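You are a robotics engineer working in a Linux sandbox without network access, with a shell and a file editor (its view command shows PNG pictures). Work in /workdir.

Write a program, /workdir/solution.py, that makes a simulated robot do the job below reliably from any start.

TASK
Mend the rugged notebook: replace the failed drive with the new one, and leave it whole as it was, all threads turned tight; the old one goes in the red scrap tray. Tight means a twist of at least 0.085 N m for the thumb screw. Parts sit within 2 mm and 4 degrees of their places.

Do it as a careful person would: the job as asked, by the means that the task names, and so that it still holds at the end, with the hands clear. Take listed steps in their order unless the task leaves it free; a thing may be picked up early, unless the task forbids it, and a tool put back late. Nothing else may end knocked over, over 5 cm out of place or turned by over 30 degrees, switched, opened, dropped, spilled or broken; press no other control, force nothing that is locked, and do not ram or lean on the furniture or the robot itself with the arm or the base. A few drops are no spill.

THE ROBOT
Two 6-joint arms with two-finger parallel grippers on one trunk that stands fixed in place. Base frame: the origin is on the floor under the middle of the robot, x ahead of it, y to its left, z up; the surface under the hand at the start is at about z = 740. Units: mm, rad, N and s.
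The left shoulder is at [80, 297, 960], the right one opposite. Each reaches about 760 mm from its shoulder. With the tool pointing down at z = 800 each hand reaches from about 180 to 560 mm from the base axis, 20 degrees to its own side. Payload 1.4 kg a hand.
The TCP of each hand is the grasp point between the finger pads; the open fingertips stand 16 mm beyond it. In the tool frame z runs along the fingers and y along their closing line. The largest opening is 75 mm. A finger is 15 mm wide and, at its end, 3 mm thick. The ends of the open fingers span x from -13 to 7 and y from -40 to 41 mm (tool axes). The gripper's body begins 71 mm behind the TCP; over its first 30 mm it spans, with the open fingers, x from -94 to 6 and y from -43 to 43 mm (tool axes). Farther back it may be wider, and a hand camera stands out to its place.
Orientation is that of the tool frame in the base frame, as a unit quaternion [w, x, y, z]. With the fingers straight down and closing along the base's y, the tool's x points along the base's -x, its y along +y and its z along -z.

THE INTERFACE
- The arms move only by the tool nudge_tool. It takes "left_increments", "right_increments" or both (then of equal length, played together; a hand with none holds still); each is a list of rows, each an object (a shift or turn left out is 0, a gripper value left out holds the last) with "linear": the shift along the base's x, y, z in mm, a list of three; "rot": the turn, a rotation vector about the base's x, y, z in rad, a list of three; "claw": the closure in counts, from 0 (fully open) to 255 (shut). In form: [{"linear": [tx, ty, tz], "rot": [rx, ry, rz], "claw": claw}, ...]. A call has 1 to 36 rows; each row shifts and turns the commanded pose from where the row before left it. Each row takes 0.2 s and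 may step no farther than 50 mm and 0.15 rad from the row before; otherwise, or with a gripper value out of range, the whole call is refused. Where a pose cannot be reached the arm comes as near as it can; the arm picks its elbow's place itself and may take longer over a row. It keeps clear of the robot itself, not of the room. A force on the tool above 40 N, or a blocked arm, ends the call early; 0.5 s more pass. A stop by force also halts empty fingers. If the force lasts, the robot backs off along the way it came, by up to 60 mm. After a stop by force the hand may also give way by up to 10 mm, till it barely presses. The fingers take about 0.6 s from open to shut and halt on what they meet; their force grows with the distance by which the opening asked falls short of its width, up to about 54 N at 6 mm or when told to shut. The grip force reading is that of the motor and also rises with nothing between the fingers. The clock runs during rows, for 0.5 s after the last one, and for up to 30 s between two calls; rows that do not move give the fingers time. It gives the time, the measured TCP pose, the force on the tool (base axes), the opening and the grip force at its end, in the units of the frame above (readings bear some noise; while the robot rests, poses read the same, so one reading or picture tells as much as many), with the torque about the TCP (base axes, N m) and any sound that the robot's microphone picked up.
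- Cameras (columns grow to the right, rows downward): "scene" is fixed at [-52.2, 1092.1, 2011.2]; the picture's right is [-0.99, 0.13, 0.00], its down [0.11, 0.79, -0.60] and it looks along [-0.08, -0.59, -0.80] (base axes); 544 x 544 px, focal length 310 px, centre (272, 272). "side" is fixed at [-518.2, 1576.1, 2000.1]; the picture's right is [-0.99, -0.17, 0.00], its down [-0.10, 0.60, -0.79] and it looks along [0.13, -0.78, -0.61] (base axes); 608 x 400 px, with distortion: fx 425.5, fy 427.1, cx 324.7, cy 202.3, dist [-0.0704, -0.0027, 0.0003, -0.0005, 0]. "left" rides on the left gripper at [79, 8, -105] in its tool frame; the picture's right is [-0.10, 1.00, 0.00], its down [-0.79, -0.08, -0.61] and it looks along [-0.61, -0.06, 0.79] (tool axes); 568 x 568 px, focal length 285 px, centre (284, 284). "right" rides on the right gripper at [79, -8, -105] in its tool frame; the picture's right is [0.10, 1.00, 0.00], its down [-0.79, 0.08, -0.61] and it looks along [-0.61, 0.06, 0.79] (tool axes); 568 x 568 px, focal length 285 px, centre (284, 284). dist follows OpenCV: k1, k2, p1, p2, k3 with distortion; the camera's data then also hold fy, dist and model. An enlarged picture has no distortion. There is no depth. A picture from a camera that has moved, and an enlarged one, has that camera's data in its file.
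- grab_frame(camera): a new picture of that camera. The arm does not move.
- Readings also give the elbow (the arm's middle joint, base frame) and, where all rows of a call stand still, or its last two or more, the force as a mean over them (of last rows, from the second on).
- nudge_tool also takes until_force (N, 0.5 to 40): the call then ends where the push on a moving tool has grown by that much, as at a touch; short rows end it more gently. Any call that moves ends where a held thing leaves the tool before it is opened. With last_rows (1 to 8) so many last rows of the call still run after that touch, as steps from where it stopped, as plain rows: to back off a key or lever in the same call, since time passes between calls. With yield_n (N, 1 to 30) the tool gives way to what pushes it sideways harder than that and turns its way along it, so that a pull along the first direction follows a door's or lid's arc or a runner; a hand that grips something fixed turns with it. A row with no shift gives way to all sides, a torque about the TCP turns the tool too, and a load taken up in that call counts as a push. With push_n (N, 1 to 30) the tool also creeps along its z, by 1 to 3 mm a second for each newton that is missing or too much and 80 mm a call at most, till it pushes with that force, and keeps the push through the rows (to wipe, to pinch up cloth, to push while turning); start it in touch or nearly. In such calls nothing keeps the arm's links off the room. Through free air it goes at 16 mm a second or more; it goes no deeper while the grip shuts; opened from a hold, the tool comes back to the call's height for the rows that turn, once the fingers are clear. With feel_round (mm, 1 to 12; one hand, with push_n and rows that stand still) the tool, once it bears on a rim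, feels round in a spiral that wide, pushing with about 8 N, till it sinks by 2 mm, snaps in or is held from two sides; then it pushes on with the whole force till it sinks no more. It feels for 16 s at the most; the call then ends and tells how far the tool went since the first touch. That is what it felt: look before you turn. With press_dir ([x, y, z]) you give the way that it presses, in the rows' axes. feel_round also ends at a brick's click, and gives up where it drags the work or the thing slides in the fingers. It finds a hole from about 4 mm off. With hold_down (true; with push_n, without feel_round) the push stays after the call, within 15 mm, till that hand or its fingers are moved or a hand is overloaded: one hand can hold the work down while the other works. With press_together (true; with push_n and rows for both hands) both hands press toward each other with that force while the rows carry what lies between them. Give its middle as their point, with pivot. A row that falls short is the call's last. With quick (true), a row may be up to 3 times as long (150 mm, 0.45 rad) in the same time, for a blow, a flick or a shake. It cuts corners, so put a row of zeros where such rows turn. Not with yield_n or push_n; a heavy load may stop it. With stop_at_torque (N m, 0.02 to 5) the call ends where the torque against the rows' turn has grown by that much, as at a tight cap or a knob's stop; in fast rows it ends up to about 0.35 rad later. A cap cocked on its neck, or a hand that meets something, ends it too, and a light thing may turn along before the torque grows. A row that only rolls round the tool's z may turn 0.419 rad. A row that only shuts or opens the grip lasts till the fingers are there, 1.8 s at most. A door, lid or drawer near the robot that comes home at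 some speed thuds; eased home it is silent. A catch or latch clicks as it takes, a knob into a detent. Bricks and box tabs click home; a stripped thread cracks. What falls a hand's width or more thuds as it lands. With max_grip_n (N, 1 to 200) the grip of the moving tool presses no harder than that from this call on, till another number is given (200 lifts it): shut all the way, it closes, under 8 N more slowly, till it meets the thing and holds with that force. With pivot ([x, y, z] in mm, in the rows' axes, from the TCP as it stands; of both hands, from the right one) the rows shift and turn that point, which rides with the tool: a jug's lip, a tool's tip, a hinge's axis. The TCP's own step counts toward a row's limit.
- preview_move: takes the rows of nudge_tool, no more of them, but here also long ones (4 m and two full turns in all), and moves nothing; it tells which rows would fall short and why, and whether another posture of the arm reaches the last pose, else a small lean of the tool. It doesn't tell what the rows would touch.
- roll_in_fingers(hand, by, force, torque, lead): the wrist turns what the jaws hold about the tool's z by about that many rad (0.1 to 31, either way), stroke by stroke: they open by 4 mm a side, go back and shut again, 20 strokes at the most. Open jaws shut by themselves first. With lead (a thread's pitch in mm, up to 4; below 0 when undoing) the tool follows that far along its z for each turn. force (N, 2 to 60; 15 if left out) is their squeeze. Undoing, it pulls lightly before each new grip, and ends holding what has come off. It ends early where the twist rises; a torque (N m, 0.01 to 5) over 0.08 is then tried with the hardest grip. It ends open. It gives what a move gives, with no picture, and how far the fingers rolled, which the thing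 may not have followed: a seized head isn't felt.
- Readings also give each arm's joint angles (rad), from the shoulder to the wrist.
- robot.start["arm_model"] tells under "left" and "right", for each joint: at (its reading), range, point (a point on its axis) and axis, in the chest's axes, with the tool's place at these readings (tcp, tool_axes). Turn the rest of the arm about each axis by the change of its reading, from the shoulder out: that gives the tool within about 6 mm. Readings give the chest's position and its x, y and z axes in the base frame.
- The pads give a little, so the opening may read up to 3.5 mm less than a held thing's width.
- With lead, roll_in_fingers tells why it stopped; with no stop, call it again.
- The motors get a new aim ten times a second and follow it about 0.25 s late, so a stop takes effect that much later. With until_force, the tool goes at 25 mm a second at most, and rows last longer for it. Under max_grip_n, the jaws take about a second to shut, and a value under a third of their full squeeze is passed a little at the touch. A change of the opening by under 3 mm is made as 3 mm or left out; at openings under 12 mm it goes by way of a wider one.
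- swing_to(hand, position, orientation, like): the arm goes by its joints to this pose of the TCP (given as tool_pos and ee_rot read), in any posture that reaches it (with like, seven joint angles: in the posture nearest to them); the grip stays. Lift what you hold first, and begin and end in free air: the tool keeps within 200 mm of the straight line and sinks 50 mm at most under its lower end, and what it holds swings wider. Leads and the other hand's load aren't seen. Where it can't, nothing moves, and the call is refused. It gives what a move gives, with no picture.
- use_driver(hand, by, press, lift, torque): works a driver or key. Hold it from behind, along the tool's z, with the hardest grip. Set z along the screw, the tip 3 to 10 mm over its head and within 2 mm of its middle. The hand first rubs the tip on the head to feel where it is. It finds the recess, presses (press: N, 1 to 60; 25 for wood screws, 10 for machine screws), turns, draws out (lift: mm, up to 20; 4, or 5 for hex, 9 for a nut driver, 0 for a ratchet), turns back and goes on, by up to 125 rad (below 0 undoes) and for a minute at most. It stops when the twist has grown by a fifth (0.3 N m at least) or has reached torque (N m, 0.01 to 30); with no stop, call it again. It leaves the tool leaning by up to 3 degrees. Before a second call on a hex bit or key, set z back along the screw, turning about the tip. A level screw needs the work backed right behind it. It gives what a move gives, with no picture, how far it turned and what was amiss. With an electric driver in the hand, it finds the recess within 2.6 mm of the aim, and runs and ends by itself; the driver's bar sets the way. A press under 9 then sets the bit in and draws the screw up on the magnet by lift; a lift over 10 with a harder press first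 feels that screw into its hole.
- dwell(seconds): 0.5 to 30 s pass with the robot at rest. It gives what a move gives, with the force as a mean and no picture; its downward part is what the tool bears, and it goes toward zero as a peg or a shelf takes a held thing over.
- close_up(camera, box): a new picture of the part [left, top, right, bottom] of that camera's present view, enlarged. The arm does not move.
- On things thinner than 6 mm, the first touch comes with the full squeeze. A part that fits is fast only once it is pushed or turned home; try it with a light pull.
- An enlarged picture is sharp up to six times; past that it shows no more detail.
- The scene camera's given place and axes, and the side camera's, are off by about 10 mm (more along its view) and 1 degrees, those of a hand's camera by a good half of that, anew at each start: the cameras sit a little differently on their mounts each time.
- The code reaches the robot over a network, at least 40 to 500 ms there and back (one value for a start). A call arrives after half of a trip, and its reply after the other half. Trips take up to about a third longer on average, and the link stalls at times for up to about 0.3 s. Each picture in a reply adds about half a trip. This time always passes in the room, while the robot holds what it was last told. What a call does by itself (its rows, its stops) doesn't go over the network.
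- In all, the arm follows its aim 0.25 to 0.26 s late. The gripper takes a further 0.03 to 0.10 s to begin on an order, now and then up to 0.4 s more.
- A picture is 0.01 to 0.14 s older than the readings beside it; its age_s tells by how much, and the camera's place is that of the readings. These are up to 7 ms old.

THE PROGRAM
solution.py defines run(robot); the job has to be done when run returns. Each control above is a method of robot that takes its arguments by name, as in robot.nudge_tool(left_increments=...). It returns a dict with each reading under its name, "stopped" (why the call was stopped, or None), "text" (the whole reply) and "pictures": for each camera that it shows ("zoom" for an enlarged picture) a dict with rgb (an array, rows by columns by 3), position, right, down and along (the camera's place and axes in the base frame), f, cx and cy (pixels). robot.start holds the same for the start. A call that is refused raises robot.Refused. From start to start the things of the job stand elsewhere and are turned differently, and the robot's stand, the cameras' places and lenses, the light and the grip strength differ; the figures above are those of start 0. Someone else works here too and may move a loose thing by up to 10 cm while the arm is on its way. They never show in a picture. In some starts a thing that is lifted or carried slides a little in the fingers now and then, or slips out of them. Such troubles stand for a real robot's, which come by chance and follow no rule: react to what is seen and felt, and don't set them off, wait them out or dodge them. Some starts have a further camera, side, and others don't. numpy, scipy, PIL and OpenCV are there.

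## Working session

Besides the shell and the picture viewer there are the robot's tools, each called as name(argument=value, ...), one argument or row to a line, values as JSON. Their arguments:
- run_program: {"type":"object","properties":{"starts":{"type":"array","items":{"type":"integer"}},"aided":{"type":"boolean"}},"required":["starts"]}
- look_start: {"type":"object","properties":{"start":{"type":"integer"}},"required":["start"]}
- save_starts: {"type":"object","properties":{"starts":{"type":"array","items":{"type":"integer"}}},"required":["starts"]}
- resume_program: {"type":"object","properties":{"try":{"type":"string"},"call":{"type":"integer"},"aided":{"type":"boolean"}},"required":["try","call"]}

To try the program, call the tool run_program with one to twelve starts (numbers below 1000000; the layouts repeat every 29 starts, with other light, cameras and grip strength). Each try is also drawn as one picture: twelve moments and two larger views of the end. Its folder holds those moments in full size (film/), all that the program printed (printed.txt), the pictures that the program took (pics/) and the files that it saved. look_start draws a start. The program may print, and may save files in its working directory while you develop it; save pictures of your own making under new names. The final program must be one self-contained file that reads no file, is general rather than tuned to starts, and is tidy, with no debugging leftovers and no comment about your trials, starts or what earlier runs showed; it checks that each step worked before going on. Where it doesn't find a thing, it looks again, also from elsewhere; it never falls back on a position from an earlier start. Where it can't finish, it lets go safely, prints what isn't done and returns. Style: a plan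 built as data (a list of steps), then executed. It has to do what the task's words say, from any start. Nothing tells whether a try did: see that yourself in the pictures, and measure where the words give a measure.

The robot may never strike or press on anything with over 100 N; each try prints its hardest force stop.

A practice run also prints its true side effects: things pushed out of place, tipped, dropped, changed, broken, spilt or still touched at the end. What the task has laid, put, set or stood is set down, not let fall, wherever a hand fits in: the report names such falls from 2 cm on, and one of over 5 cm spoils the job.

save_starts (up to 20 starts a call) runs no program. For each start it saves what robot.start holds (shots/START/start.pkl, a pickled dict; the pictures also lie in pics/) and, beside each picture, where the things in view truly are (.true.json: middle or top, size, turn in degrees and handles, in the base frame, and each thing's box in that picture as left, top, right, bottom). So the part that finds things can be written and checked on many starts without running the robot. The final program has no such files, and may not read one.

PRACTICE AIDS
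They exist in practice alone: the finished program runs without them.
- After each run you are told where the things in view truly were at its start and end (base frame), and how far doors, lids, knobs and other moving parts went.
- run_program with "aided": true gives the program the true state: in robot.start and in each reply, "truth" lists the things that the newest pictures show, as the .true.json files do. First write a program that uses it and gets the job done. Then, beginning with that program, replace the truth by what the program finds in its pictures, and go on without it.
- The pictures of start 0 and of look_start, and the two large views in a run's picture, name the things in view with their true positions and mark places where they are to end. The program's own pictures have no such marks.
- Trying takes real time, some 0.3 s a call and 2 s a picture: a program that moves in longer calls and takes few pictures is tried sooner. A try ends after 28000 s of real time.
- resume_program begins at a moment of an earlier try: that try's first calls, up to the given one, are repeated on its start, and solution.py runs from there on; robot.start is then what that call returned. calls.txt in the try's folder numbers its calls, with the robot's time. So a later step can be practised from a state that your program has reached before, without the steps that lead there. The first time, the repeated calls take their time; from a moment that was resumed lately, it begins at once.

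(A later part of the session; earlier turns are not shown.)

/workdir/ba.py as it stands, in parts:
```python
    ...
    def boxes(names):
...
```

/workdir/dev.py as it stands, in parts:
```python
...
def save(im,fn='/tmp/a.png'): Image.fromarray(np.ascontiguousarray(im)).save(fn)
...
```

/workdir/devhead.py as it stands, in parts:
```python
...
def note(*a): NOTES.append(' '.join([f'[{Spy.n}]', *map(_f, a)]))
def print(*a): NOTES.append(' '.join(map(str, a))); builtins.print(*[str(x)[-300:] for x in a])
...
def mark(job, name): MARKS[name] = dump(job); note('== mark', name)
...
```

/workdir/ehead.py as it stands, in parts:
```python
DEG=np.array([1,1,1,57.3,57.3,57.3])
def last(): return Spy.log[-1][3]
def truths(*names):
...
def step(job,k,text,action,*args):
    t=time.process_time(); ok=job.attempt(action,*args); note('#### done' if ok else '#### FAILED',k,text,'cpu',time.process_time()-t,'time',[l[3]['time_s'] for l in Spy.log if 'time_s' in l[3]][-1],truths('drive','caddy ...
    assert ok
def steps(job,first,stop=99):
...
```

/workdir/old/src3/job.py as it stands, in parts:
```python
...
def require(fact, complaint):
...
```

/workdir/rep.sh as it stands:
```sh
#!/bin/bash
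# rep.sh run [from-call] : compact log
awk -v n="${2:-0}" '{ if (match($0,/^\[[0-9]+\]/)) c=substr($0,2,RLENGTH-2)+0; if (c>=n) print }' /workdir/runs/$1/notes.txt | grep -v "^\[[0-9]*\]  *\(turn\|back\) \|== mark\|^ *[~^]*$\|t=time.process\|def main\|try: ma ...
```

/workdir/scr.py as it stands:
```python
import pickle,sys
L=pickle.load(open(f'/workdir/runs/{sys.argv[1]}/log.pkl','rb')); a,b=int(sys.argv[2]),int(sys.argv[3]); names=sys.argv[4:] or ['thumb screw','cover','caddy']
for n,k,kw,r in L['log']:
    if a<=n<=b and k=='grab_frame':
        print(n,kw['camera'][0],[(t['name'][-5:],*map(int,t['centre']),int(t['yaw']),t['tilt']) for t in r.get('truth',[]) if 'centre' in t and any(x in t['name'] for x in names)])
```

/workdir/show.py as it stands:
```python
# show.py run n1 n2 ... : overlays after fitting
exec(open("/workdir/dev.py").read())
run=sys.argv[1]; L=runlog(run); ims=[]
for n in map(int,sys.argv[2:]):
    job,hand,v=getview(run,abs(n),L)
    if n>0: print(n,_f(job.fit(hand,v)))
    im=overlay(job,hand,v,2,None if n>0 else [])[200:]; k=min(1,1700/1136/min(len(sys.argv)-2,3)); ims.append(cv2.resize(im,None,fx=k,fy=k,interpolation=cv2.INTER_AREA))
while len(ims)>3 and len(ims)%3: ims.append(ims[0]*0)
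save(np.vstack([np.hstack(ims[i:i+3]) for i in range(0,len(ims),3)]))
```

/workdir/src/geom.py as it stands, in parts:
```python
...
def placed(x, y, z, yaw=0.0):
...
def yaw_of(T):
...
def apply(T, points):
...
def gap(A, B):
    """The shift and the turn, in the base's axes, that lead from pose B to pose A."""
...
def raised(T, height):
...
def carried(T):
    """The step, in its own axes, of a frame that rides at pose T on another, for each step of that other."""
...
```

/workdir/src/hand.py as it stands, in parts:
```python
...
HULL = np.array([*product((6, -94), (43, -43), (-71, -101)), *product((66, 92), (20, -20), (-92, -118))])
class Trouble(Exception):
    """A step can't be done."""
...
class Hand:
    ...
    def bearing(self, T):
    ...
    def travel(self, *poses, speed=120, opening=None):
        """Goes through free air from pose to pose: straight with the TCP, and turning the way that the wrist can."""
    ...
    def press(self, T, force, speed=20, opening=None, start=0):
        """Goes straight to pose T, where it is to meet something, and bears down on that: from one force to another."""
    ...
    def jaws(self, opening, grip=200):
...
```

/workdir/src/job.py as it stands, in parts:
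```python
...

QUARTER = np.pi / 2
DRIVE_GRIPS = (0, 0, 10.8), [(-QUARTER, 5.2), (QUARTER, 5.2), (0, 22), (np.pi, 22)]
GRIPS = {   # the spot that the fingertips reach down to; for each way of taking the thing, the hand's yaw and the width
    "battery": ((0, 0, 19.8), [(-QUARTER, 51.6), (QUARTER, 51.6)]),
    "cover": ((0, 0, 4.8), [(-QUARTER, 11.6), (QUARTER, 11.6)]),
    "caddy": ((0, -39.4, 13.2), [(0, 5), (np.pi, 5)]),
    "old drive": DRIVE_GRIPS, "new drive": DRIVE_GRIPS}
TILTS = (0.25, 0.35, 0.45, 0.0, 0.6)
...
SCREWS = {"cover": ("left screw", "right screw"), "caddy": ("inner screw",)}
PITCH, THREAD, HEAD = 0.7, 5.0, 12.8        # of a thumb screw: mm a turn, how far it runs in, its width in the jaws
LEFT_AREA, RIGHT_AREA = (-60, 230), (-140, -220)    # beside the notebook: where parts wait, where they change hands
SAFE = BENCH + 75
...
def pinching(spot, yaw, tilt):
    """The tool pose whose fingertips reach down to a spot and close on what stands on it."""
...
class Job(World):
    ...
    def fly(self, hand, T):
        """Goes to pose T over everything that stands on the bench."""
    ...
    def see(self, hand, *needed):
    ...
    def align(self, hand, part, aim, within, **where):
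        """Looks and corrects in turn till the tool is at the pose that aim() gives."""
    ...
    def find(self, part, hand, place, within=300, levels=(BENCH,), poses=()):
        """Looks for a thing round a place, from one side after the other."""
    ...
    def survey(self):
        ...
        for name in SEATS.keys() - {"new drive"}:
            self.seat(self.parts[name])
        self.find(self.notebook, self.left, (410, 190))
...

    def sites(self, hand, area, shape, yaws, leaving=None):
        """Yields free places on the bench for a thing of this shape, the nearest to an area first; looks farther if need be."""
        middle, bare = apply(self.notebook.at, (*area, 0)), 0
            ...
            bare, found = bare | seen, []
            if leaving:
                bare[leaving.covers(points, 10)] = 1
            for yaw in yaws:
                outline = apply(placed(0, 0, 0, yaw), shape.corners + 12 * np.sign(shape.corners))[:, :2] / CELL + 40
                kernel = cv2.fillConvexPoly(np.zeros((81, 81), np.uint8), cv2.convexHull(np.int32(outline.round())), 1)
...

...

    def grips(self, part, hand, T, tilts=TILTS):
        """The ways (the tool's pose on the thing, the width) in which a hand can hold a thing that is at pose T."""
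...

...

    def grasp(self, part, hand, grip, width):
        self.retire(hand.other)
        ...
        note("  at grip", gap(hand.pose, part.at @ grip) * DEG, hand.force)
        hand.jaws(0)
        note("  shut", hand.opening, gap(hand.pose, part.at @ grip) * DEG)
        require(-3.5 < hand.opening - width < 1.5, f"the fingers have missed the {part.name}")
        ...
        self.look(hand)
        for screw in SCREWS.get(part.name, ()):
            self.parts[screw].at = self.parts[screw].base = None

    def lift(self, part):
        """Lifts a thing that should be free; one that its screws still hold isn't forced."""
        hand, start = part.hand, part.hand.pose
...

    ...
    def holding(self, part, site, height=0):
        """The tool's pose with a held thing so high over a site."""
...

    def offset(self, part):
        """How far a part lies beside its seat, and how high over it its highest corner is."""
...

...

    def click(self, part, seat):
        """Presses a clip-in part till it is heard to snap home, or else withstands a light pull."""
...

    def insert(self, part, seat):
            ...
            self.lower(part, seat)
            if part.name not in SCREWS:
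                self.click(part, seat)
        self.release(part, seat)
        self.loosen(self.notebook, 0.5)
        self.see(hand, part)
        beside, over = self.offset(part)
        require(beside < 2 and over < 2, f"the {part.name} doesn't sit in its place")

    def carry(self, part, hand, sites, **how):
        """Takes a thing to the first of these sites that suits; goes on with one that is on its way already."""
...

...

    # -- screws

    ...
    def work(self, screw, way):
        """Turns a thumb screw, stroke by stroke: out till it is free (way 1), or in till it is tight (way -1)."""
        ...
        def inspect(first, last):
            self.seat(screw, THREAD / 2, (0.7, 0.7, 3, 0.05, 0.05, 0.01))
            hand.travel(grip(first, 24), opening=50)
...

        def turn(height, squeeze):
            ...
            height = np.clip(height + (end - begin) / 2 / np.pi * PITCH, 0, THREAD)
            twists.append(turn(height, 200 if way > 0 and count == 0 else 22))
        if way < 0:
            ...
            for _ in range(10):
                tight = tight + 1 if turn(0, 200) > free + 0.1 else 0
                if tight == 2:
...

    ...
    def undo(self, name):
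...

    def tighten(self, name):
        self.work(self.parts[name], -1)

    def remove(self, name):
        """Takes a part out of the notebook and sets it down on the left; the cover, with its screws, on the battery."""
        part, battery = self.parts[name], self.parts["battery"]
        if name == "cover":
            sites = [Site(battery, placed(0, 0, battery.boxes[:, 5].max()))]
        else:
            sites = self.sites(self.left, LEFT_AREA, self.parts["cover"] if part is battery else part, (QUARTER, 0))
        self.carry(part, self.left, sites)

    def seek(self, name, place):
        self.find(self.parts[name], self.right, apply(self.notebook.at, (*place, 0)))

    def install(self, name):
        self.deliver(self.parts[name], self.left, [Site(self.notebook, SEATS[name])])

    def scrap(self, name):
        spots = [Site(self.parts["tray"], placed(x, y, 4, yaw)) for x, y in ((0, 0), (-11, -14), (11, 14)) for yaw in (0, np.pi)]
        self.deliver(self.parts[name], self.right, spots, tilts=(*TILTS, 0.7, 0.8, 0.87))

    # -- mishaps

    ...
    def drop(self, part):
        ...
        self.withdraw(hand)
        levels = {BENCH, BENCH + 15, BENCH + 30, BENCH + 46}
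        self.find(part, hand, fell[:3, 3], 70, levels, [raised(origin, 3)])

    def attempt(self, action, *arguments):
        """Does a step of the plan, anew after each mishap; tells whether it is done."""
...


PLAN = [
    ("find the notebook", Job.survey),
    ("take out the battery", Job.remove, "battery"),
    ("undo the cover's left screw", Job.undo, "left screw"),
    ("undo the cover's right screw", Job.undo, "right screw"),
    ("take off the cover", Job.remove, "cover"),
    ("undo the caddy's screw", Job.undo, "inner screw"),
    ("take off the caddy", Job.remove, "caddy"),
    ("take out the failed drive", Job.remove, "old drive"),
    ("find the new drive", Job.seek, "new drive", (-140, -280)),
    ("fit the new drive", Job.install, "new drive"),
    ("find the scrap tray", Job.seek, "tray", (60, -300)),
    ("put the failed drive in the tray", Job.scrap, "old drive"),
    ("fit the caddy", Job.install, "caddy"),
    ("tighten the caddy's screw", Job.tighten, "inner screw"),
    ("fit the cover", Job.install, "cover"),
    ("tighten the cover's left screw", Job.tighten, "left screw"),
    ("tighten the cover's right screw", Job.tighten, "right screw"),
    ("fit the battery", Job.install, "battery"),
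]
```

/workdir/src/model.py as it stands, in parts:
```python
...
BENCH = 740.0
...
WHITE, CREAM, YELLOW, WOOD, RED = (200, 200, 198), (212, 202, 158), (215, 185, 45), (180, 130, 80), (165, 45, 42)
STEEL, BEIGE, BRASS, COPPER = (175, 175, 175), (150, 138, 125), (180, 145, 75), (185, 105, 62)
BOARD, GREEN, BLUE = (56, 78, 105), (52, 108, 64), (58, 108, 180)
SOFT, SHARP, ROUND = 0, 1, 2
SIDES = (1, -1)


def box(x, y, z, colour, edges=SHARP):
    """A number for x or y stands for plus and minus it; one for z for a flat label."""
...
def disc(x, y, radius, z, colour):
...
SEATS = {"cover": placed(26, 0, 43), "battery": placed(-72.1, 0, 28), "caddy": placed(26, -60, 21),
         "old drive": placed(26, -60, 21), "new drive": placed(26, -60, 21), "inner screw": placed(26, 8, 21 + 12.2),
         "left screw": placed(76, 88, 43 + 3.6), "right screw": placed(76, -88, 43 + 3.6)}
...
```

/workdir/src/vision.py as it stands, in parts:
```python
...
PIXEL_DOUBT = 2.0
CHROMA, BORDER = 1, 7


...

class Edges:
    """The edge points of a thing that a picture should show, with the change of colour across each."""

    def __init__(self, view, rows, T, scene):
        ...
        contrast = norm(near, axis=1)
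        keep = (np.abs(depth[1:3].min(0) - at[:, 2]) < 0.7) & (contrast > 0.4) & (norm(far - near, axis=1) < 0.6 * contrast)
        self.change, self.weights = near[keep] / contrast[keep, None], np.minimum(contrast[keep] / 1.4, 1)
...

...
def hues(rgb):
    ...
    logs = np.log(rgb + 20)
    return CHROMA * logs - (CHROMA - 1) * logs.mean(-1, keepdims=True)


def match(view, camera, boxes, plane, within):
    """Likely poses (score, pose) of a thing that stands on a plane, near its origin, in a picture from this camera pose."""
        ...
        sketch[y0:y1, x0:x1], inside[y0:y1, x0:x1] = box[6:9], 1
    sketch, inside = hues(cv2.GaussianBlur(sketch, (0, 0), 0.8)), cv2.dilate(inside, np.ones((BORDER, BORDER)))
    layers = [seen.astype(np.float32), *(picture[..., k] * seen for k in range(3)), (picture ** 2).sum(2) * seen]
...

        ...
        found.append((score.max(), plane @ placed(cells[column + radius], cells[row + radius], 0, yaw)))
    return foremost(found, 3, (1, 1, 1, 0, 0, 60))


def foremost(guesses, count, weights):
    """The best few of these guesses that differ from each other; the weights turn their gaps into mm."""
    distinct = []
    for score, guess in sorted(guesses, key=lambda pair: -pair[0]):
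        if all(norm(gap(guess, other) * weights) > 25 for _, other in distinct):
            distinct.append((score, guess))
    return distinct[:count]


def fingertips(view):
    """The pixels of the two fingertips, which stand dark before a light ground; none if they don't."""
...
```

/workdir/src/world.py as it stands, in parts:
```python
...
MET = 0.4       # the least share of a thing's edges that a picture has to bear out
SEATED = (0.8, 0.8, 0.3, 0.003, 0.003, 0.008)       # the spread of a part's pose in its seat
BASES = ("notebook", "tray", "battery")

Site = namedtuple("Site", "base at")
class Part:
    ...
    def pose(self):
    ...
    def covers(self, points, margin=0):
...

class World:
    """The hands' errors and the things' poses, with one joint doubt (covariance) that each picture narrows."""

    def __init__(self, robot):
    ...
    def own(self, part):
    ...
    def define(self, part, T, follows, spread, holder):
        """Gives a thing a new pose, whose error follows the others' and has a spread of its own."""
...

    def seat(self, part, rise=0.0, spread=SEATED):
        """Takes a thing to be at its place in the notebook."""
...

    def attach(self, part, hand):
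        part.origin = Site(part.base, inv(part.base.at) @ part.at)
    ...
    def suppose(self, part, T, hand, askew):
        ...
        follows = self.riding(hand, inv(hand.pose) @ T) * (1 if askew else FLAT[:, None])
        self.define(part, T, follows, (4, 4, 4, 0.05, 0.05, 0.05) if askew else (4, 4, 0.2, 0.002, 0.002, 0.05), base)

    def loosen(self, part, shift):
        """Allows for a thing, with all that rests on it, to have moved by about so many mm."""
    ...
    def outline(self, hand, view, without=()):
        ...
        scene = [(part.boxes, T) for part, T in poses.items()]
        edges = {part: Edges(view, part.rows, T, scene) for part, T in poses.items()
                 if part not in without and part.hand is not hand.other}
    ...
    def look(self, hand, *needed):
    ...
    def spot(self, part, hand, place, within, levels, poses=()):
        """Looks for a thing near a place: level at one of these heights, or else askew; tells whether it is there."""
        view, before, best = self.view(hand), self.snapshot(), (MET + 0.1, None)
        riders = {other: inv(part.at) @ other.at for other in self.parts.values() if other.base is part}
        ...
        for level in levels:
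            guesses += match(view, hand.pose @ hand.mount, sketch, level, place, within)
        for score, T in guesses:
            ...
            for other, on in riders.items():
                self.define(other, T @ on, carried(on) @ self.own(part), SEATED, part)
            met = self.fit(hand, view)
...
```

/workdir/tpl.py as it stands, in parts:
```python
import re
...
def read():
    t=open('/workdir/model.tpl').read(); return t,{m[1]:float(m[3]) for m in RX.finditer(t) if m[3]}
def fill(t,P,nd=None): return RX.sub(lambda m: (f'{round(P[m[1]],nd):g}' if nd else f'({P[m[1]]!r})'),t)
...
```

```bash
cd /workdir && python - <<'E'
def sub(f,*pairs):
    s=open(f).read()
    for a,b in pairs:
        assert s.count(a)==1,(f,a,s.count(a)); s=s.replace(a,b)
    open(f,'w').write(s)
open('sub.py','w').write('''def sub(f,*pairs):
    f='/workdir/'+f; s=open(f).read()
    for p in pairs:
        if len(p)==3:
            a,z,b=p; assert s.count(a)==1,(f,a,s.count(a)); i=s.index(a); j=s.index(z,i+1) if z else len(s); s=s[:i]+b+s[j:]
        else:
            a,b=p; assert s.count(a)==1,(f,a,s.count(a)); s=s.replace(a,b)
    open(f,'w').write(s)
''')
E
python - <<'E'
import sys; sys.path.insert(0,'/workdir')
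from sub import sub
sub('model.tpl',
('''    **{name: [disc(0, 0, $sr=6.9, (0, $sh=8.1), STEEL)] for name in ("left screw", "right screw", "inner screw")},''',
'''    "block": [box($kx=20, $ky=60, (0, $kz=16), WOOD), *(box($kh=2.8, (y - $kh, y + $kh), $kz, HOLE) for y in HOLES.values())],
    **{name: [disc(0, 0, $sr=6.9, (0, $sh=8.1), STEEL), disc(0, 0, $sq=2, (-$sl=9, 0), STEEL)] for name in HOLES},'''),
("BOARD, GREEN, BLUE = (56, 78, 105), (52, 108, 64), (58, 108, 180)","BOARD, GREEN, BLUE, HOLE = (56, 78, 105), (52, 108, 64), (58, 108, 180), (80, 60, 35)"),
("SIDES = (1, -1)\n",'SIDES = (1, -1)\nHOLES = {"left screw": 40, "right screw": 0, "inner screw": -40}      # where along the block each screw waits\n'))
sub('src/vision.py',
("CHROMA, BORDER = 1, 7\n",""),("return CHROMA * logs - (CHROMA - 1) * logs.mean(-1, keepdims=True)","return 3 * logs - 2 * logs.mean(-1, keepdims=True)"),("(BORDER, BORDER)","(5, 5)"),
("class Edges:",'''def flanks(solids, T):
    """Rows like those of edge_points, along the outlines that round solids at pose T show to the camera."""
    rows = [np.empty((0, 7))]
    for number in np.flatnonzero((solids[:, 9] == ROUND) & (solids[:, 5] - solids[:, 4] > 3)):
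        span = solids[number, :6].reshape(3, 2)
        middle, radius = span[:2].mean(1), np.ptp(span[0]) / 2
        x, y = inv(T)[:2, 3] - middle
        for angle in np.arctan2(y, x) + np.multiply(SIDES, np.arccos(min(radius / np.hypot(x, y), 1))):
            place = middle + radius * np.array([np.cos(angle), np.sin(angle)])
            rows.append([(*place, z, 0, 0, 1, number) for z in np.linspace(*span[2], 13)[1::2]])
    return np.concatenate(rows)


class Edges:'''),
("- at[:, 2]) < 0.7)","- at[:, 2]) < 1.2)"),
("    return foremost(found, 3, (1, 1, 1, 0, 0, 60))","def fingertips",'''    distinct = []
    for score, guess in sorted(found, key=lambda pair: -pair[0]):
        if all(norm(gap(guess, other) * [1, 1, 1, 1, 1, 60]) > 25 for _, other in distinct):
            distinct.append((score, guess))
    return distinct[:4]


'''))
sub('src/world.py',
('BASES = ("notebook", "tray", "battery")','BASES = ("notebook", "tray", "block")'),
("Edges(view, part.rows, T, scene)","Edges(view, np.r_[part.rows, flanks(part.boxes, T)], T, scene)"),
("    def seat(self, part, rise","    def attach",'''    def seat(self, part, site, spread=SEATED):
        """Takes a thing to be at a site."""
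        self.define(part, site.base.at @ site.at, carried(site.at) @ self.own(site.base), spread, site.base)

'''),
("(4, 4, 4, 0.05, 0.05, 0.05) if askew","(5, 5, 8, 0.12, 0.12, 0.06) if askew"),
("match(view, hand.pose @ hand.mount, sketch, level, place, within)","match(view, hand.pose @ hand.mount, sketch, placed(*place[:2], level), within)"),
("self.define(other, T @ on, carried(on) @ self.own(part), SEATED, part)","self.seat(other, Site(part, on))"),
("(MET + 0.1, None)","(MET + 0.15, None)"),
("\n\nclass World:",'''
    def nears(self, points):
        """Whether any of these points is too low over it, or too near beside it."""
        local = apply(inv(self.at), points)[:, None]
        return ((local > self.boxes[:, 0:6:2] - [18, 18, 99]) & (local < self.boxes[:, 1:6:2] + [18, 18, 9])).all(-1).any()


class World:'''))
sub('src/job.py',
('''    "old drive": DRIVE_GRIPS, "new drive": DRIVE_GRIPS}''',"LEFT_AREA",'''    "old drive": DRIVE_GRIPS, "new drive": DRIVE_GRIPS,
    **dict.fromkeys(HOLES, ((0, 0, 1), [(0, HEAD)]))}
TILTS = (0.25, 0.35, 0.45, 0.0, 0.55, 0.65, 0.72, 0.8, 0.87)
ENTRY = {   # how far over its seat a part first meets it, and how far over it the part may rest till it is pressed home
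    "battery": (18.5, 8), "cover": (5.5, 2.5), "caddy": (10, 2.5), "new drive": (6.5, 3), **dict.fromkeys(HOLES, (9, 2))}
CLIPPED = ("battery", "old drive", "new drive")
RIM = (-52, -131, 46)       # where the other hand holds the notebook down
'''),
("QUARTER = np.pi / 2\n","QUARTER = np.pi / 2\nPITCH, THREAD, HEAD = 0.7, 5.0, 12.8        # of a thumb screw: mm a turn, how far it runs in, its width in the jaws\nLIGHT, FIRM = 22, 200                       # squeezes, N\n"),
("(-60, 230), (-140, -220)","(-60, 200), (-140, -220)"),
("self.seat(self.parts[name])","self.seat(self.parts[name], Site(self.notebook, SEATS[name]))"),
("    def grips(self","    def grasp",'''    def grips(self, part, hand, T):
        """The ways (the tool's pose on the thing, the width) in which a hand can hold a thing that is at pose T."""
        spot, ways = GRIPS[part.name]
        for tilts in (TILTS[:4], TILTS[4:]):
            for (yaw, width), tilt in product(ways, tilts):
                if self.reaches(hand, T @ pinching(spot, yaw, tilt)):
                    yield pinching(spot, yaw, tilt), width

    def reaches(self, hand, T):
        """Whether a hand can come down to pose T, clear of the things round it."""
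        clear = not any(part.nears(apply(T, HULL)) for part in self.parts.values() if part.base or part is self.bench)
        return clear and hand.reaches(T) and hand.reaches(raised(T, 70))

    def route(self, part, hands, sites, start=None):
        """The hand, the grip, its width and the first of these sites to which it can take a thing; None if there is none."""
        for hand in hands:
            grips = list(self.grips(part, hand, part.at if start is None else start))
            for site in sites if grips else ():
                for grip, width in grips:
                    if self.reaches(hand, site.base.at @ site.at @ grip):
                        return hand, grip, width, site
        return None

    def socket(self, base, T):
        """The site for a screw at pose T on a thing, turned so that it faces the left arm."""
        return Site(base, T @ placed(0, 0, 0, self.left.bearing(base.at @ T) - yaw_of(base.at @ T)))

'''),
("        hand.jaws(0)\n        note(\"  shut\"","        hand.jaws(0, LIGHT if part.name in HOLES else FIRM)\n        note(\"  shut\""),
('''        for screw in SCREWS.get(part.name, ()):
            self.parts[screw].at = self.parts[screw].base = None
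''',''),
('"""Lifts a thing that should be free; one that its screws still hold isn\'t forced."""','"""Lifts a thing that should be free; one that is still held isn\'t forced."""'),
('''                for screw in SCREWS.get(part.name, ()):
                    self.undo(screw)
''','''                if part.name in HOLES:
                    self.undo(part.name)
'''),
("    def offset(self","    def click",'''    def offset(self, part, seat):
        """How far a part lies beside a seat, and how high over it its highest corner is."""
        T = inv(seat.base.at @ seat.at) @ part.pose
        note("  offset", gap(T, pose()) * DEG, apply(T, part.corners)[:, 2].max())
        return norm(T[:2, 3]), apply(T, part.corners)[:, 2].max()

    def lower(self, part, seat):
        """Lowers a held part into its seat."""
        hand, (entry, proud) = part.hand, ENTRY[part.name]
        self.fly(hand, self.holding(part, seat, entry + 25))
        self.see(hand, seat.base, part)
        mark(self, "over " + part.name + seat.base.name)
        for _ in range(6):
            hand.travel(self.holding(part, seat, entry + 4), speed=40)
            self.align(hand, part, lambda: self.holding(part, seat, entry + 3), 0.7,
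                       span=np.abs(part.corners).max(), point=part.at[:3, 3])
            hand.press(self.holding(part, seat, max(entry - 4, 0)), 1, 15)
            self.look(hand)
            if self.offset(part, seat)[1] > entry - 1.5:
                continue
            hand.press(self.holding(part, seat), 3, 15)
            self.look(hand)
            if self.offset(part, seat)[1] < proud:
                return
        raise Trouble(f"the {part.name} doesn't go into its seat")

'''),
("            if part.name not in SCREWS:\n                self.click","            if part.name in CLIPPED:\n                self.click"),
("self.loosen(self.notebook, 0.5)","self.loosen(seat.base, 0.5)"),
("beside, over = self.offset(part)","beside, over = self.offset(part, seat)"),
("    def carry(self","    # -- screws",'''    def carry(self, part, hands, sites):
        """Takes a thing to the first of these sites that suits; goes on with one that is on its way already."""
        if part.hand is None:
            route = self.route(part, hands, sites)
            require(route, f"I find no way for the {part.name}")
            hand, grip, width, part.goal = route
            note("route", part.name, hand.name, width, np.arccos(-grip[2, 2]), part.goal.base.name, part.goal.at[:3, 3], yaw_of(part.goal.at))
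            clipped = part.name in CLIPPED and self.seated(part, 10)
            self.grasp(part, hand, grip, width)
            (self.pull if clipped else self.lift)(part)
        (self.insert if part.goal.base.name in ("notebook", "block") else self.put)(part, part.goal)

    def seated(self, part, within):
        """Whether a part lies this near to its seat in the notebook."""
        return part.base is self.notebook and norm(gap(part.at, self.notebook.at @ SEATS[part.name])[:3]) < within

    def deliver(self, part, sites, last):
        """Takes a thing to one of these sites; where no hand can do that alone, the last hand takes over on the bench."""
        hands = [self.left] if part.base is self.notebook or last is self.left else self.hands
        if part.goal.base is self.bench if part.hand else not self.route(part, hands, sites):
            stops = self.sites(self.right, RIGHT_AREA, part, np.arange(-1.5, 1.6, 0.5))
            self.carry(part, [last.other], (stop for stop in stops if self.route(part, [last], sites, stop.base.at @ stop.at)))
            hands = [last]
        self.carry(part, hands, sites)

'''),
("def sites(self, hand, area, shape, yaws, leaving=None):","def sites(self, hand, area, part, yaws):"),
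("for a thing of this shape, the nearest","for a thing, the nearest"),
('''            if leaving:
                bare[leaving.covers(points, 10)] = 1
''','''            if part.base is self.bench:
                bare[part.covers(points, 10)] = 1
'''),
("shape.corners + 12 * np.sign(shape.corners)","part.corners + 12 * np.sign(part.corners)"),
("self.seat(screw, THREAD / 2, (0.7","self.seat(screw, self.socket(self.notebook, raised(SEATS[screw.name], THREAD / 2)), (0.7"),
("turn(height, 200 if way > 0 and count == 0 else 22)","turn(height, FIRM if way > 0 and count == 0 else LIGHT)"),("turn(0, 200)","turn(0, FIRM)"),
("    def tighten(self","    # -- mishaps",'''    def tighten(self, name):
        screw = self.parts[name]
        if not self.seated(screw, THREAD + 3):
            self.deliver(screw, [self.socket(self.notebook, raised(SEATS[name], THREAD))], self.left)
        self.work(screw, -1)

    def stow(self, name):
        self.carry(self.parts[name], [self.left], [self.socket(self.parts["block"], placed(0, HOLES[name], 16))])

    def remove(self, name):
        self.carry(self.parts[name], [self.left], self.sites(self.left, LEFT_AREA, self.parts[name], (QUARTER, 0)))

    def seek(self, name, place):
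        self.find(self.parts[name], self.right, apply(self.notebook.at, (*place, 0)))

    def install(self, name):
        self.deliver(self.parts[name], [Site(self.notebook, SEATS[name])], self.left)

    def scrap(self, name):
        spots = [Site(self.parts["tray"], placed(x, y, 4, yaw)) for x, y in ((0, 0), (-11, -14), (11, 14)) for yaw in (0, np.pi)]
        self.deliver(self.parts[name], spots, self.right)

'''),
("        levels = {BENCH, BENCH + 15","    def attempt",'''        middle = (fell[:3, 3] + origin[:3, 3]) / 2
        self.find(part, hand, middle, norm(fell[:3, 3] - middle) + 80, (BENCH + 10, BENCH + 38), [raised(origin, 3)])

'''),
("PLAN = [",None,'''PLAN = [
    ("find the notebook", Job.survey),
    ("find the screw block", Job.seek, "block", (-25, -265)),
    ("take out the battery", Job.remove, "battery"),
    ("undo the cover's left screw", Job.undo, "left screw"),
    ("put it in the block", Job.stow, "left screw"),
    ("undo the cover's right screw", Job.undo, "right screw"),
    ("put it in the block", Job.stow, "right screw"),
    ("take off the cover", Job.remove, "cover"),
    ("undo the caddy's screw", Job.undo, "inner screw"),
    ("put it in the block", Job.stow, "inner screw"),
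    ("take off the caddy", Job.remove, "caddy"),
    ("find the new drive", Job.seek, "new drive", (-140, -280)),
    ("find the scrap tray", Job.seek, "tray", (60, -300)),
    ("put the failed drive in the tray", Job.scrap, "old drive"),
    ("fit the new drive", Job.install, "new drive"),
    ("fit the caddy", Job.install, "caddy"),
    ("fit the caddy's screw and tighten it", Job.tighten, "inner screw"),
    ("fit the cover", Job.install, "cover"),
    ("fit the cover's left screw and tighten it", Job.tighten, "left screw"),
    ("fit the cover's right screw and tighten it", Job.tighten, "right screw"),
    ("fit the battery", Job.install, "battery"),
]
'''))
E
python tpl.py && cat > e.py <<'E'
def main(job):
    steps(job,0,2); steps(job,3,4)
    S=job.parts['left screw']; H=job.left; low=job.lower
    def lower(part,seat):
        job.fly(H, job.holding(part, seat, 20)); job.look(H)
        job.robot.close_up(camera='left', box=[214,200,354,340]); note('zoom',truths())
        low(part,seat)
    job.lower=lower
    for k in range(3):
        step(job,f's{k}','stow',Job.stow,'left screw')
        step(job,f'b{k}','back',lambda job: job.deliver(S,[job.socket(job.notebook, raised(SEATS[S.name], THREAD))], H))
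        job.lower=low
E
sed -i "s/truths('drive','caddy','cover','battery','rugged')/truths('drive','caddy','cover','battery','thumb screw')/" ehead.py; python build.py
```

```text
(no output)
```

run_program(
  starts=[9,0],
  aided=true,
)

```text
start 9: the program ran to its end; ended at 662 s after 370 calls; force stops 0; side effects: wl cover screw is still touched; wl screw block is still touched; picture: runs/035_start9/film.png
truly, at the start (base frame, mm): service cover middle [511.0, 115.0, 789.0], turned -90.0 degrees; drive middle [347.0, -133.0, 750.0], turned -144.0 degrees; clip-in battery middle [423.0, 115.0, 782.0], turned -90.0 degrees; thumb screw middle [561.0, 27.0, 786.0], turned -90.0 degrees; red scrap tray top [563.0, -167.0, 744.0], turned -93.0 degrees; white precision screwdriver middle [330.0, 645.0, 747.0], turned -178.0 degrees; blue precision screwdriver middle [372.0, 645.0, 747.0], turned 4.0 degrees; red precision screwdriver middle [422.0, 645.0, 747.0], turned 4.0 degrees; screw block middle [460.0, -150.0, 748.0], turned -90.0 degrees; yellow precision screwdriver middle [471.0, 645.0, 747.0], turned 2.0 degrees; green precision screwdriver middle [319.0, 781.0, 747.0], turned -5.0 degrees; orange precision screwdriver middle [378.0, 780.0, 747.0], turned 177.0 degrees; black precision screwdriver middle [419.0, 781.0, 747.0], turned -5.0 degrees; steel thumb nut middle [331.0, -415.0, 757.0], turned 90.0 degrees; rugged notebook middle [485.0, 115.0, 771.0], turned -90.0 degrees; red scrap tray middle [563.0, -167.0, 752.0], turned -93.0 degrees
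truly, at the end (base frame, mm): service cover middle [511.0, 115.0, 789.0], turned -90.0 degrees; drive middle [347.0, -133.0, 750.0], turned -144.0 degrees; clip-in battery middle [423.0, 115.0, 782.0], turned -90.0 degrees; thumb screw middle [450.0, -98.0, 760.0], turned 65.0 degrees; red scrap tray top [563.0, -167.0, 744.0], turned -93.0 degrees; screw block middle [453.0, -137.0, 748.0], turned -85.0 degrees; red scrap tray middle [563.0, -167.0, 752.0], turned -93.0 degrees; rugged notebook middle [485.0, 115.0, 771.0], turned -90.0 degrees; steel thumb nut middle [331.0, -415.0, 757.0], turned 90.0 degrees; cooler clip middle [379.0, -415.0, 762.0], turned -90.0 degrees; steel thumb nut middle [331.0, -461.0, 757.0], turned 90.0 degrees; cooler clip middle [379.0, -460.0, 762.0], turned -90.0 degrees; steel thumb nut middle [331.0, -507.0, 757.0], turned 90.0 degrees; parts block middle [355.0, -485.0, 746.0], turned -90.0 degrees; beeper middle [379.0, -505.0, 754.0], turned -90.0 degrees; steel thumb nut middle [331.0, -553.0, 757.0], turned 90.0 degrees
the left screw doesn't go into its seat
the left screw doesn't go into its seat
the left screw doesn't go into its seat
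the left screw doesn't go into its seat
the left screw doesn't go into its seat
e "solution.py", line 1467, in run
    try: main(job)
         ~~~~^^^^^
  File "solution.py", line 1459, in main
    step(job,f's{k}','stow',Job.stow,'left screw')
    ~~~~^^^^^^^^^^^^^^^^^^^^^^^^^^^^^^^^^^^^^^^^^^
  File "solution.py", line 1447, in step
    assert ok
           ^^
AssertionError

start 0: the program ran to its end; ended at 703 s after 359 calls; force stops 0; side effects: wl cover screw is still touched; wl screw block is still touched; picture: runs/035_start0/film.png
truly, at the start (base frame, mm): service cover middle [561.0, 215.0, 789.0], turned -90.0 degrees; drive middle [396.0, -91.0, 750.0], turned -44.0 degrees; clip-in battery middle [473.0, 215.0, 782.0], turned -90.0 degrees; thumb screw middle [611.0, 303.0, 786.0], turned -90.0 degrees; thumb screw middle [611.0, 127.0, 786.0], turned -90.0 degrees; red scrap tray top [639.0, -67.0, 744.0], turned -78.0 degrees; screw block middle [510.0, -50.0, 748.0], turned -90.0 degrees; steel thumb nut middle [381.0, -315.0, 757.0], turned 90.0 degrees; rugged notebook middle [535.0, 215.0, 771.0], turned -90.0 degrees; cooler clip middle [429.0, -315.0, 762.0], turned -90.0 degrees; steel thumb nut middle [381.0, -361.0, 757.0], turned 90.0 degrees; cooler clip middle [429.0, -360.0, 762.0], turned -90.0 degrees; parts block middle [405.0, -385.0, 746.0], turned -90.0 degrees; steel thumb nut middle [381.0, -407.0, 757.0], turned 90.0 degrees; beeper middle [429.0, -405.0, 754.0], turned -90.0 degrees; red scrap tray middle [639.0, -67.0, 752.0], turned -78.0 degrees
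truly, at the end (base frame, mm): service cover middle [561.0, 215.0, 789.0], turned -90.0 degrees; drive middle [396.0, -91.0, 750.0], turned -44.0 degrees; clip-in battery middle [473.0, 215.0, 782.0], turned -90.0 degrees; thumb screw middle [500.0, -3.0, 761.0], turned 107.0 degrees; red scrap tray top [639.0, -67.0, 744.0], turned -78.0 degrees; screw block middle [503.0, -42.0, 748.0], turned -85.0 degrees; red scrap tray middle [639.0, -67.0, 752.0], turned -78.0 degrees; rugged notebook middle [535.0, 215.0, 771.0], turned -90.0 degrees; steel thumb nut middle [381.0, -407.0, 757.0], turned 90.0 degrees; steel thumb nut middle [381.0, -453.0, 757.0], turned 90.0 degrees; steel thumb nut middle [381.0, -361.0, 757.0], turned 90.0 degrees; beeper middle [429.0, -405.0, 754.0], turned -90.0 degrees; cooler clip middle [429.0, -360.0, 762.0], turned -90.0 degrees; parts block middle [405.0, -385.0, 746.0], turned -90.0 degrees; steel thumb nut middle [381.0, -315.0, 757.0], turned 90.0 degrees; cooler clip middle [429.0, -315.0, 762.0], turned -90.0 degrees
the left screw doesn't go into its seat
the left screw doesn't go into its seat
the left screw doesn't go into its seat
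the left screw doesn't go into its seat
the left screw doesn't go into its seat
e "solution.py", line 1467, in run
    try: main(job)
         ~~~~^^^^^
  File "solution.py", line 1459, in main
    step(job,f's{k}','stow',Job.stow,'left screw')
    ~~~~^^^^^^^^^^^^^^^^^^^^^^^^^^^^^^^^^^^^^^^^^^
  File "solution.py", line 1447, in step
    assert ok
           ^^
AssertionError
```

```bash
cd /workdir && ./rep.sh 035_start9 62 170 | head -48; python scr.py 035_start9 60 110 'thumb screw' 'screw block' | cut -c1-150; ls runs/035_start9/pics | grep zoom; grep -n zoom runs/035_start0/notes.txt | head -2
```

```text
[73] look nb:0.83 cover:0.90 battery:0.73 block:0.65 left screw:0.97 right screw:1.00
[75] look nb:0.61 cover:0.85 battery:0.95 left screw:1.00
[75]   screw [  0.19  -0.34   3.76   0.45   0.   -10.58] [(S, [561, 203, 791], 106, 0), (S, [561, 27, 786], -90, 0)]
[75] #### done 3 undo the covers left screw cpu 2.97 time 242.90 [(cover, [511, 115, 789], -90, 0), (drive, [347, -133, 750], -144, 0), (battery, [423, 115, 782], -90, 0)
[75] route left screw left 12.80 0.45 block [ 0. 40. 16.] -0.79
[78] look nb:0.66 cover:0.96 left screw:1.00 right screw:0.80
[80] look nb:0.71 cover:0.97 left screw:0.67 right screw:0.84
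[86]   align 1.03 [-0.81  0.09 -2.48  0.02  0.31 -0.02]
[87] look nb:0.73 cover:0.97 left screw:0.75 right screw:0.73
[87]   align 0.86 [-0.63  0.09 -2.31  0.09  0.32 -0.02]
[88]   at grip [-3.43  0.79 -4.2   0.1   0.55  0.02] [-0.78  0.38  2.2 ]
[89]   shut 12.90 [-3.35  0.77 -4.52  0.1   0.57  0.02]
[90] look nb:0.79 cover:0.96 left screw:0.66 right screw:0.78
[91]   lifted [-2.08  0.45 11.88  0.07  0.33  0.  ] [ 0.9  -0.04 -1.66]
[94] look nb:0.92 block:0.77 left screw:0.86
[95] zoom [(S, [458, -107, 772], 69, 0), (S, [561, 27, 786], -90, 0)]
[97] look nb:1.00 block:0.73 left screw:0.87
[99] look nb:0.99 block:0.78 left screw:0.82
[99]   align 0.68 [ 0.3  -0.53 -0.43  0.26 -0.67 -0.35]
[101] look nb:0.99 block:0.74 left screw:0.76
[101]   offset [ 0.12  0.94  5.19  0.04 -0.21  0.  ] 5.22
[103] look nb:0.99 block:0.79 left screw:0.81
[103]   offset [ 0.26  0.87  4.86 -0.02 -0.13  0.01] 4.88
[105] look nb:0.81 block:0.69 left screw:0.61
[107]   align 0.53 [ 0.41 -0.18  0.68 -0.22 -0.17 -0.12]
[109] look nb:0.99 block:0.28 left screw:0.82
[109]   without nb:0.99
[109]   offset [-1.02 -0.36  4.75  0.14  0.02 -0.17] 4.77
[111] look nb:0.99 block:0.43 left screw:0.68
[111]   offset [-0.4   0.3   4.95  0.15  0.23 -0.12] 5.00
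[113] look nb:0.00 block:0.73 left screw:0.70
[113]   without block:0.74 left screw:0.70
[114]   align 0.44 [-0.06 -0.45 -0.63  0.37 -0.61 -0.14]
[116] look nb:0.99 block:0.32 left screw:0.64
[116]   without nb:0.99 left screw:0.64
[116]   offset [-0.94  0.99  5.5   0.07  0.07 -0.21] 5.52
[118] look nb:0.99 block:0.42
[118]   offset [ 1.16  0.38  4.9  -0.04 -0.19  0.03] 4.93
[120] look nb:0.20 block:0.70 left screw:0.83
[120]   without block:0.76 left screw:0.78
[121]   align 0.39 [-0.04 -0.03  1.34 -0.38  0.3  -0.01]
[123] look nb:0.99 block:0.40
[123]   without nb:0.96
[123]   offset [-0.98 -0.68  4.89 -0.05 -0.07  0.06] 4.90
[125] look nb:0.99 block:0.38
[125]   without nb:0.97
[125]   offset [ 0.17 -0.71  4.23  0.05 -0.05 -0.15] 4.24
[127] look nb:0.99 block:0.40 left screw:0.80
73 l [('screw', 561, 203, 791, 106, 0), ('screw', 561, 27, 786, -90, 0), ('block', 460, -150, 748, -90, 0)]
75 l [('screw', 561, 203, 791, 106, 0), ('screw', 561, 27, 786, -90, 0), ('block', 460, -150, 748, -90, 0)]
78 l [('screw', 561, 203, 791, 106, 0), ('screw', 561, 27, 786, -90, 0), ('block', 460, -150, 748, -90, 0)]
80 l [('screw', 561, 203, 791, 106, 0), ('screw', 561, 27, 786, -90, 0), ('block', 460, -150, 748, -90, 0)]
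87 l [('screw', 561, 203, 791, 106, 0), ('screw', 561, 27, 786, -90, 0), ('block', 460, -150, 748, -90, 0)]
90 l [('screw', 561, 203, 791, 103, 0), ('screw', 561, 27, 786, -90, 0), ('block', 460, -150, 748, -90, 0)]
94 l [('screw', 458, -107, 772, 69, 0), ('screw', 561, 27, 786, -90, 0), ('block', 460, -150, 748, -90, 0)]
97 l [('screw', 459, -110, 790, 68, 1), ('screw', 561, 27, 786, -90, 0), ('block', 460, -150, 748, -90, 0)]
99 l [('screw', 460, -109, 768, 69, 1), ('screw', 561, 27, 786, -90, 0), ('block', 460, -150, 748, -90, 0)]
101 l [('screw', 461, -109, 761, 69, 1), ('screw', 561, 27, 786, -90, 0), ('block', 460, -150, 748, -90, 0)]
103 l [('screw', 461, -109, 761, 69, 1), ('screw', 561, 27, 786, -90, 0), ('block', 460, -150, 748, -90, 0)]
105 l [('screw', 459, -108, 763, 69, 1), ('screw', 561, 27, 786, -90, 0), ('block', 460, -149, 748, -90, 0)]
109 l [('screw', 460, -109, 761, 68, 1), ('screw', 561, 27, 786, -90, 0), ('block', 460, -149, 748, -90, 0)]
004_zoom.json
004_zoom.png
006_zoom.json
006_zoom.png
010_zoom.json
010_zoom.png
012_zoom.json
012_zoom.png
125_zoom.json
125_zoom.png
177_zoom.json
177_zoom.png
251_zoom.json
251_zoom.png
316_zoom.json
316_zoom.png
367_zoom.json
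367_zoom.png
82:[93] zoom [('thumb screw', [510.0, -11.0, 775.0], 108.0, 2), ('thumb screw', [611.0, 127.0, 786.0], -90.0, 0)]
123:[153] zoom [('thumb screw', [510.0, -10.0, 778.0], 107.0, 2), ('thumb screw', [611.0, 127.0, 786.0], -90.0, 0)]
```

```bash
cd /workdir && python - <<'E'
from PIL import Image
import numpy as np
a=[np.array(Image.open(f'runs/035_start9/pics/{n}_zoom.png').convert('RGB').rotate(180)) for n in (125,177)]
import glob
a.append(np.array(Image.open(sorted(glob.glob('runs/035_start0/pics/1*_zoom.png'))[0]).convert('RGB').rotate(180)))
print(a[0].shape); Image.fromarray(np.hstack(a)).save('/tmp/b.png')
E
python show.py 035_start9 90 101 109
```

```text
(568, 568, 3)
90 notebook:0.79 cover:0.96 left screw:0.29 right screw:0.78
101 notebook:0.99 block:0.74 left screw:0.76
109 notebook:0.99 block:0.28 left screw:0.82
```

View /tmp/b.png

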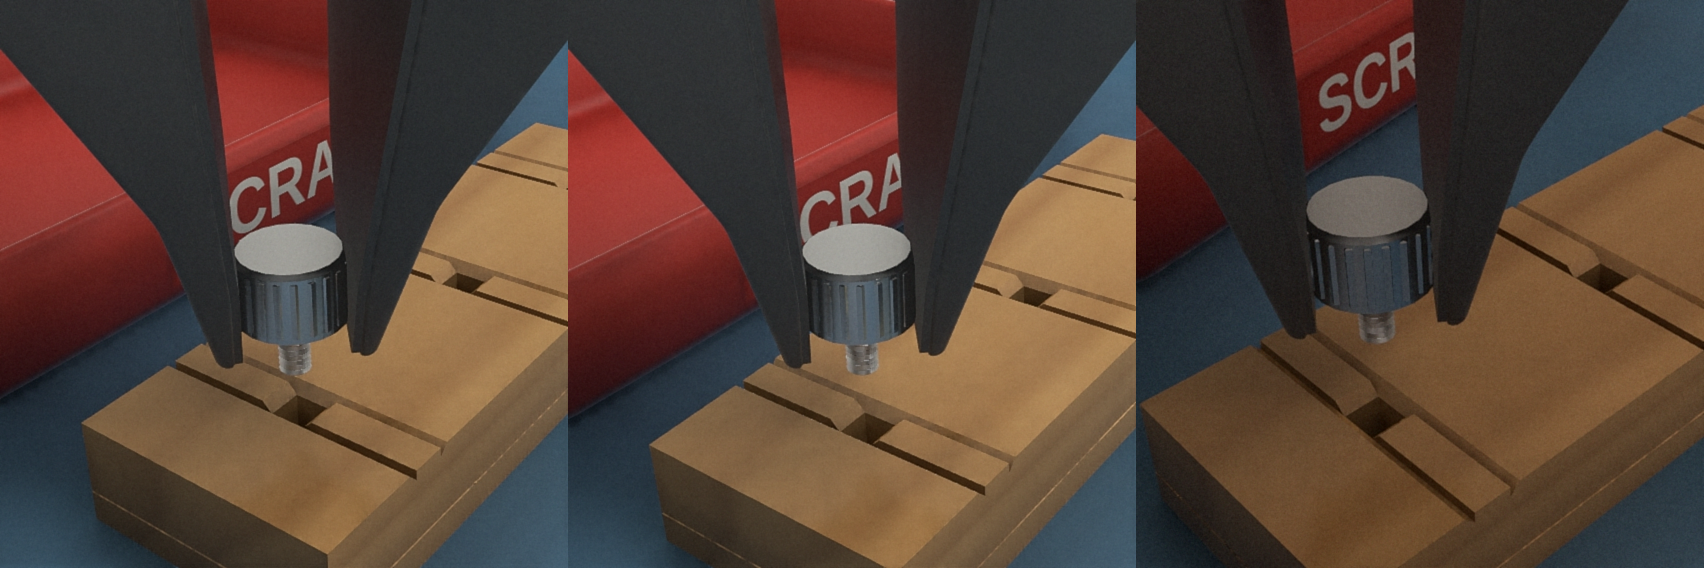

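```bash
cd /workdir && cat ba.py; cat shares.py
```

```text
exec(open("/workdir/dev.py").read())
import tpl
def model(t,P):
    g=dict(np=np,product=product,placed=placed); exec(tpl.fill(t,{k:float(v) for k,v in P.items()}),g)
    def boxes(names):
        if len(names)==1: return g['SHAPES'][names[0]]
        return np.vstack([g['shifted'](g['SHAPES'][n],g['SEATS'][n][:3,3] if n in g['SEATS'] else np.zeros(3)) for n in names])
    return boxes
def sets(B,o):
    scene=[(B(n),T) for n,T in o['T'].items()]
    return {n:Edges(o['v'],edge_points(B(n)),T,scene+[(B(('bench',)),T)]) for n,T in o['T'].items()}
def bundle(obs,free,rounds=(4,3,2,2,1.5,1.5),prior=2.0,P=None):
    t,P0=tpl.read(); P=dict(P or P0); groups={n for o in obs for n in o['T']}
    B=model(t,P); dB=[]
    for k in free:
        M=model(t,{**P,k:P[k]+.01}); dB.append({n:(M(n)-B(n))*100 for n in groups})
    for reach in rounds:
        B=model(t,P); keys=[(i,n) for i,o in enumerate(obs) for n in o['T']]; N=len(free)+6*len(keys); H=np.zeros((N,N)); g=np.zeros(N); tot=good=0
        for i,o in enumerate(obs):
            o['met']=[]
            for n,e in sets(B,o).items():
                if len(e.points)<5: continue
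                T=o['T'][n]; m,S=e.misses(T,reach); ok=np.isfinite(m); tot+=len(m); good+=(np.abs(m[ok])<.6).sum(); o['met'].append(round(float((np.abs(m[ok])<1).sum()/len(m)),2))
                own=e.owners.astype(int); bx=B(n); lo,hi=bx[own,0:6:2],bx[own,1:6:2]; fr=np.clip((e.points-lo)/np.maximum(hi-lo,1e-6),0,1)
                J=np.zeros((len(m),N))
                for j,d in enumerate(dB):
                    d=d[n][own]; J[:,j]=((d[:,0:6:2]*(1-fr)+d[:,1:6:2]*fr)*S[:,:3]).sum(1)
                c=len(free)+6*keys.index((i,n)); J[:,c:c+6]=S/[1,1,1,100,100,100]
                J,m=J[ok],m[ok]; w=1/(1+(m/(reach/3))**2)**2; H+=J.T*w@J; g+=J.T*w@m
        H+=np.diag(np.r_[np.full(len(free),1/prior**2),np.full(6*len(keys),.02)]); d=np.linalg.solve(H,g)
        for j,k in enumerate(free): P[k]+=d[j]
        for j,(i,n) in enumerate(keys): obs[i]['T'][n]=stepped(obs[i]['T'][n],d[len(free)+6*j:][:6]/[1,1,1,100,100,100])
        print(f'{good}/{tot}',end=' ')
    sd=np.sqrt(np.diag(inv(H))); print()
    if free: print(' '.join(f'{k}={P[k]:.1f}'+(f'({sd[j]:.1f})' if sd[j]>.25 else '') for j,k in enumerate(free)))
    return P
def picture(obs,P=None,k=1.5,cols=2):
    t,P0=tpl.read(); B=model(t,P or P0)
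    ims=[overlay(None,None,o['v'],k,[(e,o['T'][n]) for n,e in sets(B,o).items()])[int(150*k):] for o in obs]
    while len(ims)%cols: ims.append(ims[0]*0)
    save(np.vstack([np.hstack(ims[i:i+cols]) for i in range(0,len(ims),cols)]))
def colours(obs,P=None):
    t,P0=tpl.read(); B=model(t,P or P0); out={}
    for o in obs:
        v=o['v']; px=np.stack(np.meshgrid(np.arange(5,563,4.),np.arange(5,563,4.)),-1).reshape(-1,2); px=px[v.shows(px)]
        d,c=cast(v.rays(px),[(B(n),T) for n,T in o['T'].items()]+[(B(('bench',)),o['bench'])]); real=v.colours(px); ok=np.isfinite(c[:,0])&(d<330); c,real=c[ok],real[ok]
        gain=np.exp(np.median(np.log(real+1)-np.log(c),0))
        for u in np.unique(c,axis=0):
            w=(c==u).all(1)
            if w.sum()>8: out.setdefault(tuple(np.round(u).astype(int).tolist()),[]).append(np.median(real[w],0)/gain)
    for u,l in out.items(): print(u,len(l),np.round(np.median(l,0)).astype(int),end='; ')
def observe(run,n,groups,doubt=(3,3,3,.02,.02,.02),log=None):
    job,hand,v=getview(run,n,log); cam=inv(hand.mount)@inv(hand.pose); o=dict(v=v,name=(run,n),bench=cam@placed(0,0,BENCH),T={})
    for names,T in groups.items(): o['T'][names]=cam@(T if T is not None else job.parts[names[0]].pose)
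    t,P=tpl.read(); B=model(t,P)
    for _ in range(2):
        for nm,e in sets(B,o).items():
            if len(e.points)>10: o['T'][nm]=stepped(o['T'][nm],e.search(o['T'][nm],np.diag(np.square(doubt))))
        doubt=np.array(doubt)/3
    return o
exec(open('/workdir/dev.py').read())
from collections import defaultdict
R=defaultdict(list); rng=np.random.default_rng(0)
for run in sys.argv[1:]:
    L=runlog(run)
    for n in L['views']:
        job,hand,v=getview(run,n,L)
        if job.notebook.at is None or n<14: continue
        s=job.snapshot(); met=job.fit(hand,v)
        for p,m in met.items(): R[p.name].append((round(m,2),run[-7:],n))
        job.restore(s)
        c=[p for p in met if p.name in('cover','battery','caddy','old drive','new drive','tray')]
        if c:
            p=c[rng.integers(len(c))]; a=rng.uniform(0,6.3); d=rng.uniform(12,40); p.at=stepped(p.at,[d*np.cos(a),d*np.sin(a),0,0,0,0]); m=job.fit(hand,v).get(p)
            if m is not None: R['off '+p.name].append((round(m,2),run[-7:],n))
for k,v in sorted(R.items()):
    v=sorted((float(a),b,c) for a,b,c in v); print(k,len(v),'median',v[len(v)//2][0],v[-4:] if 'off' in k else v[:5])
```

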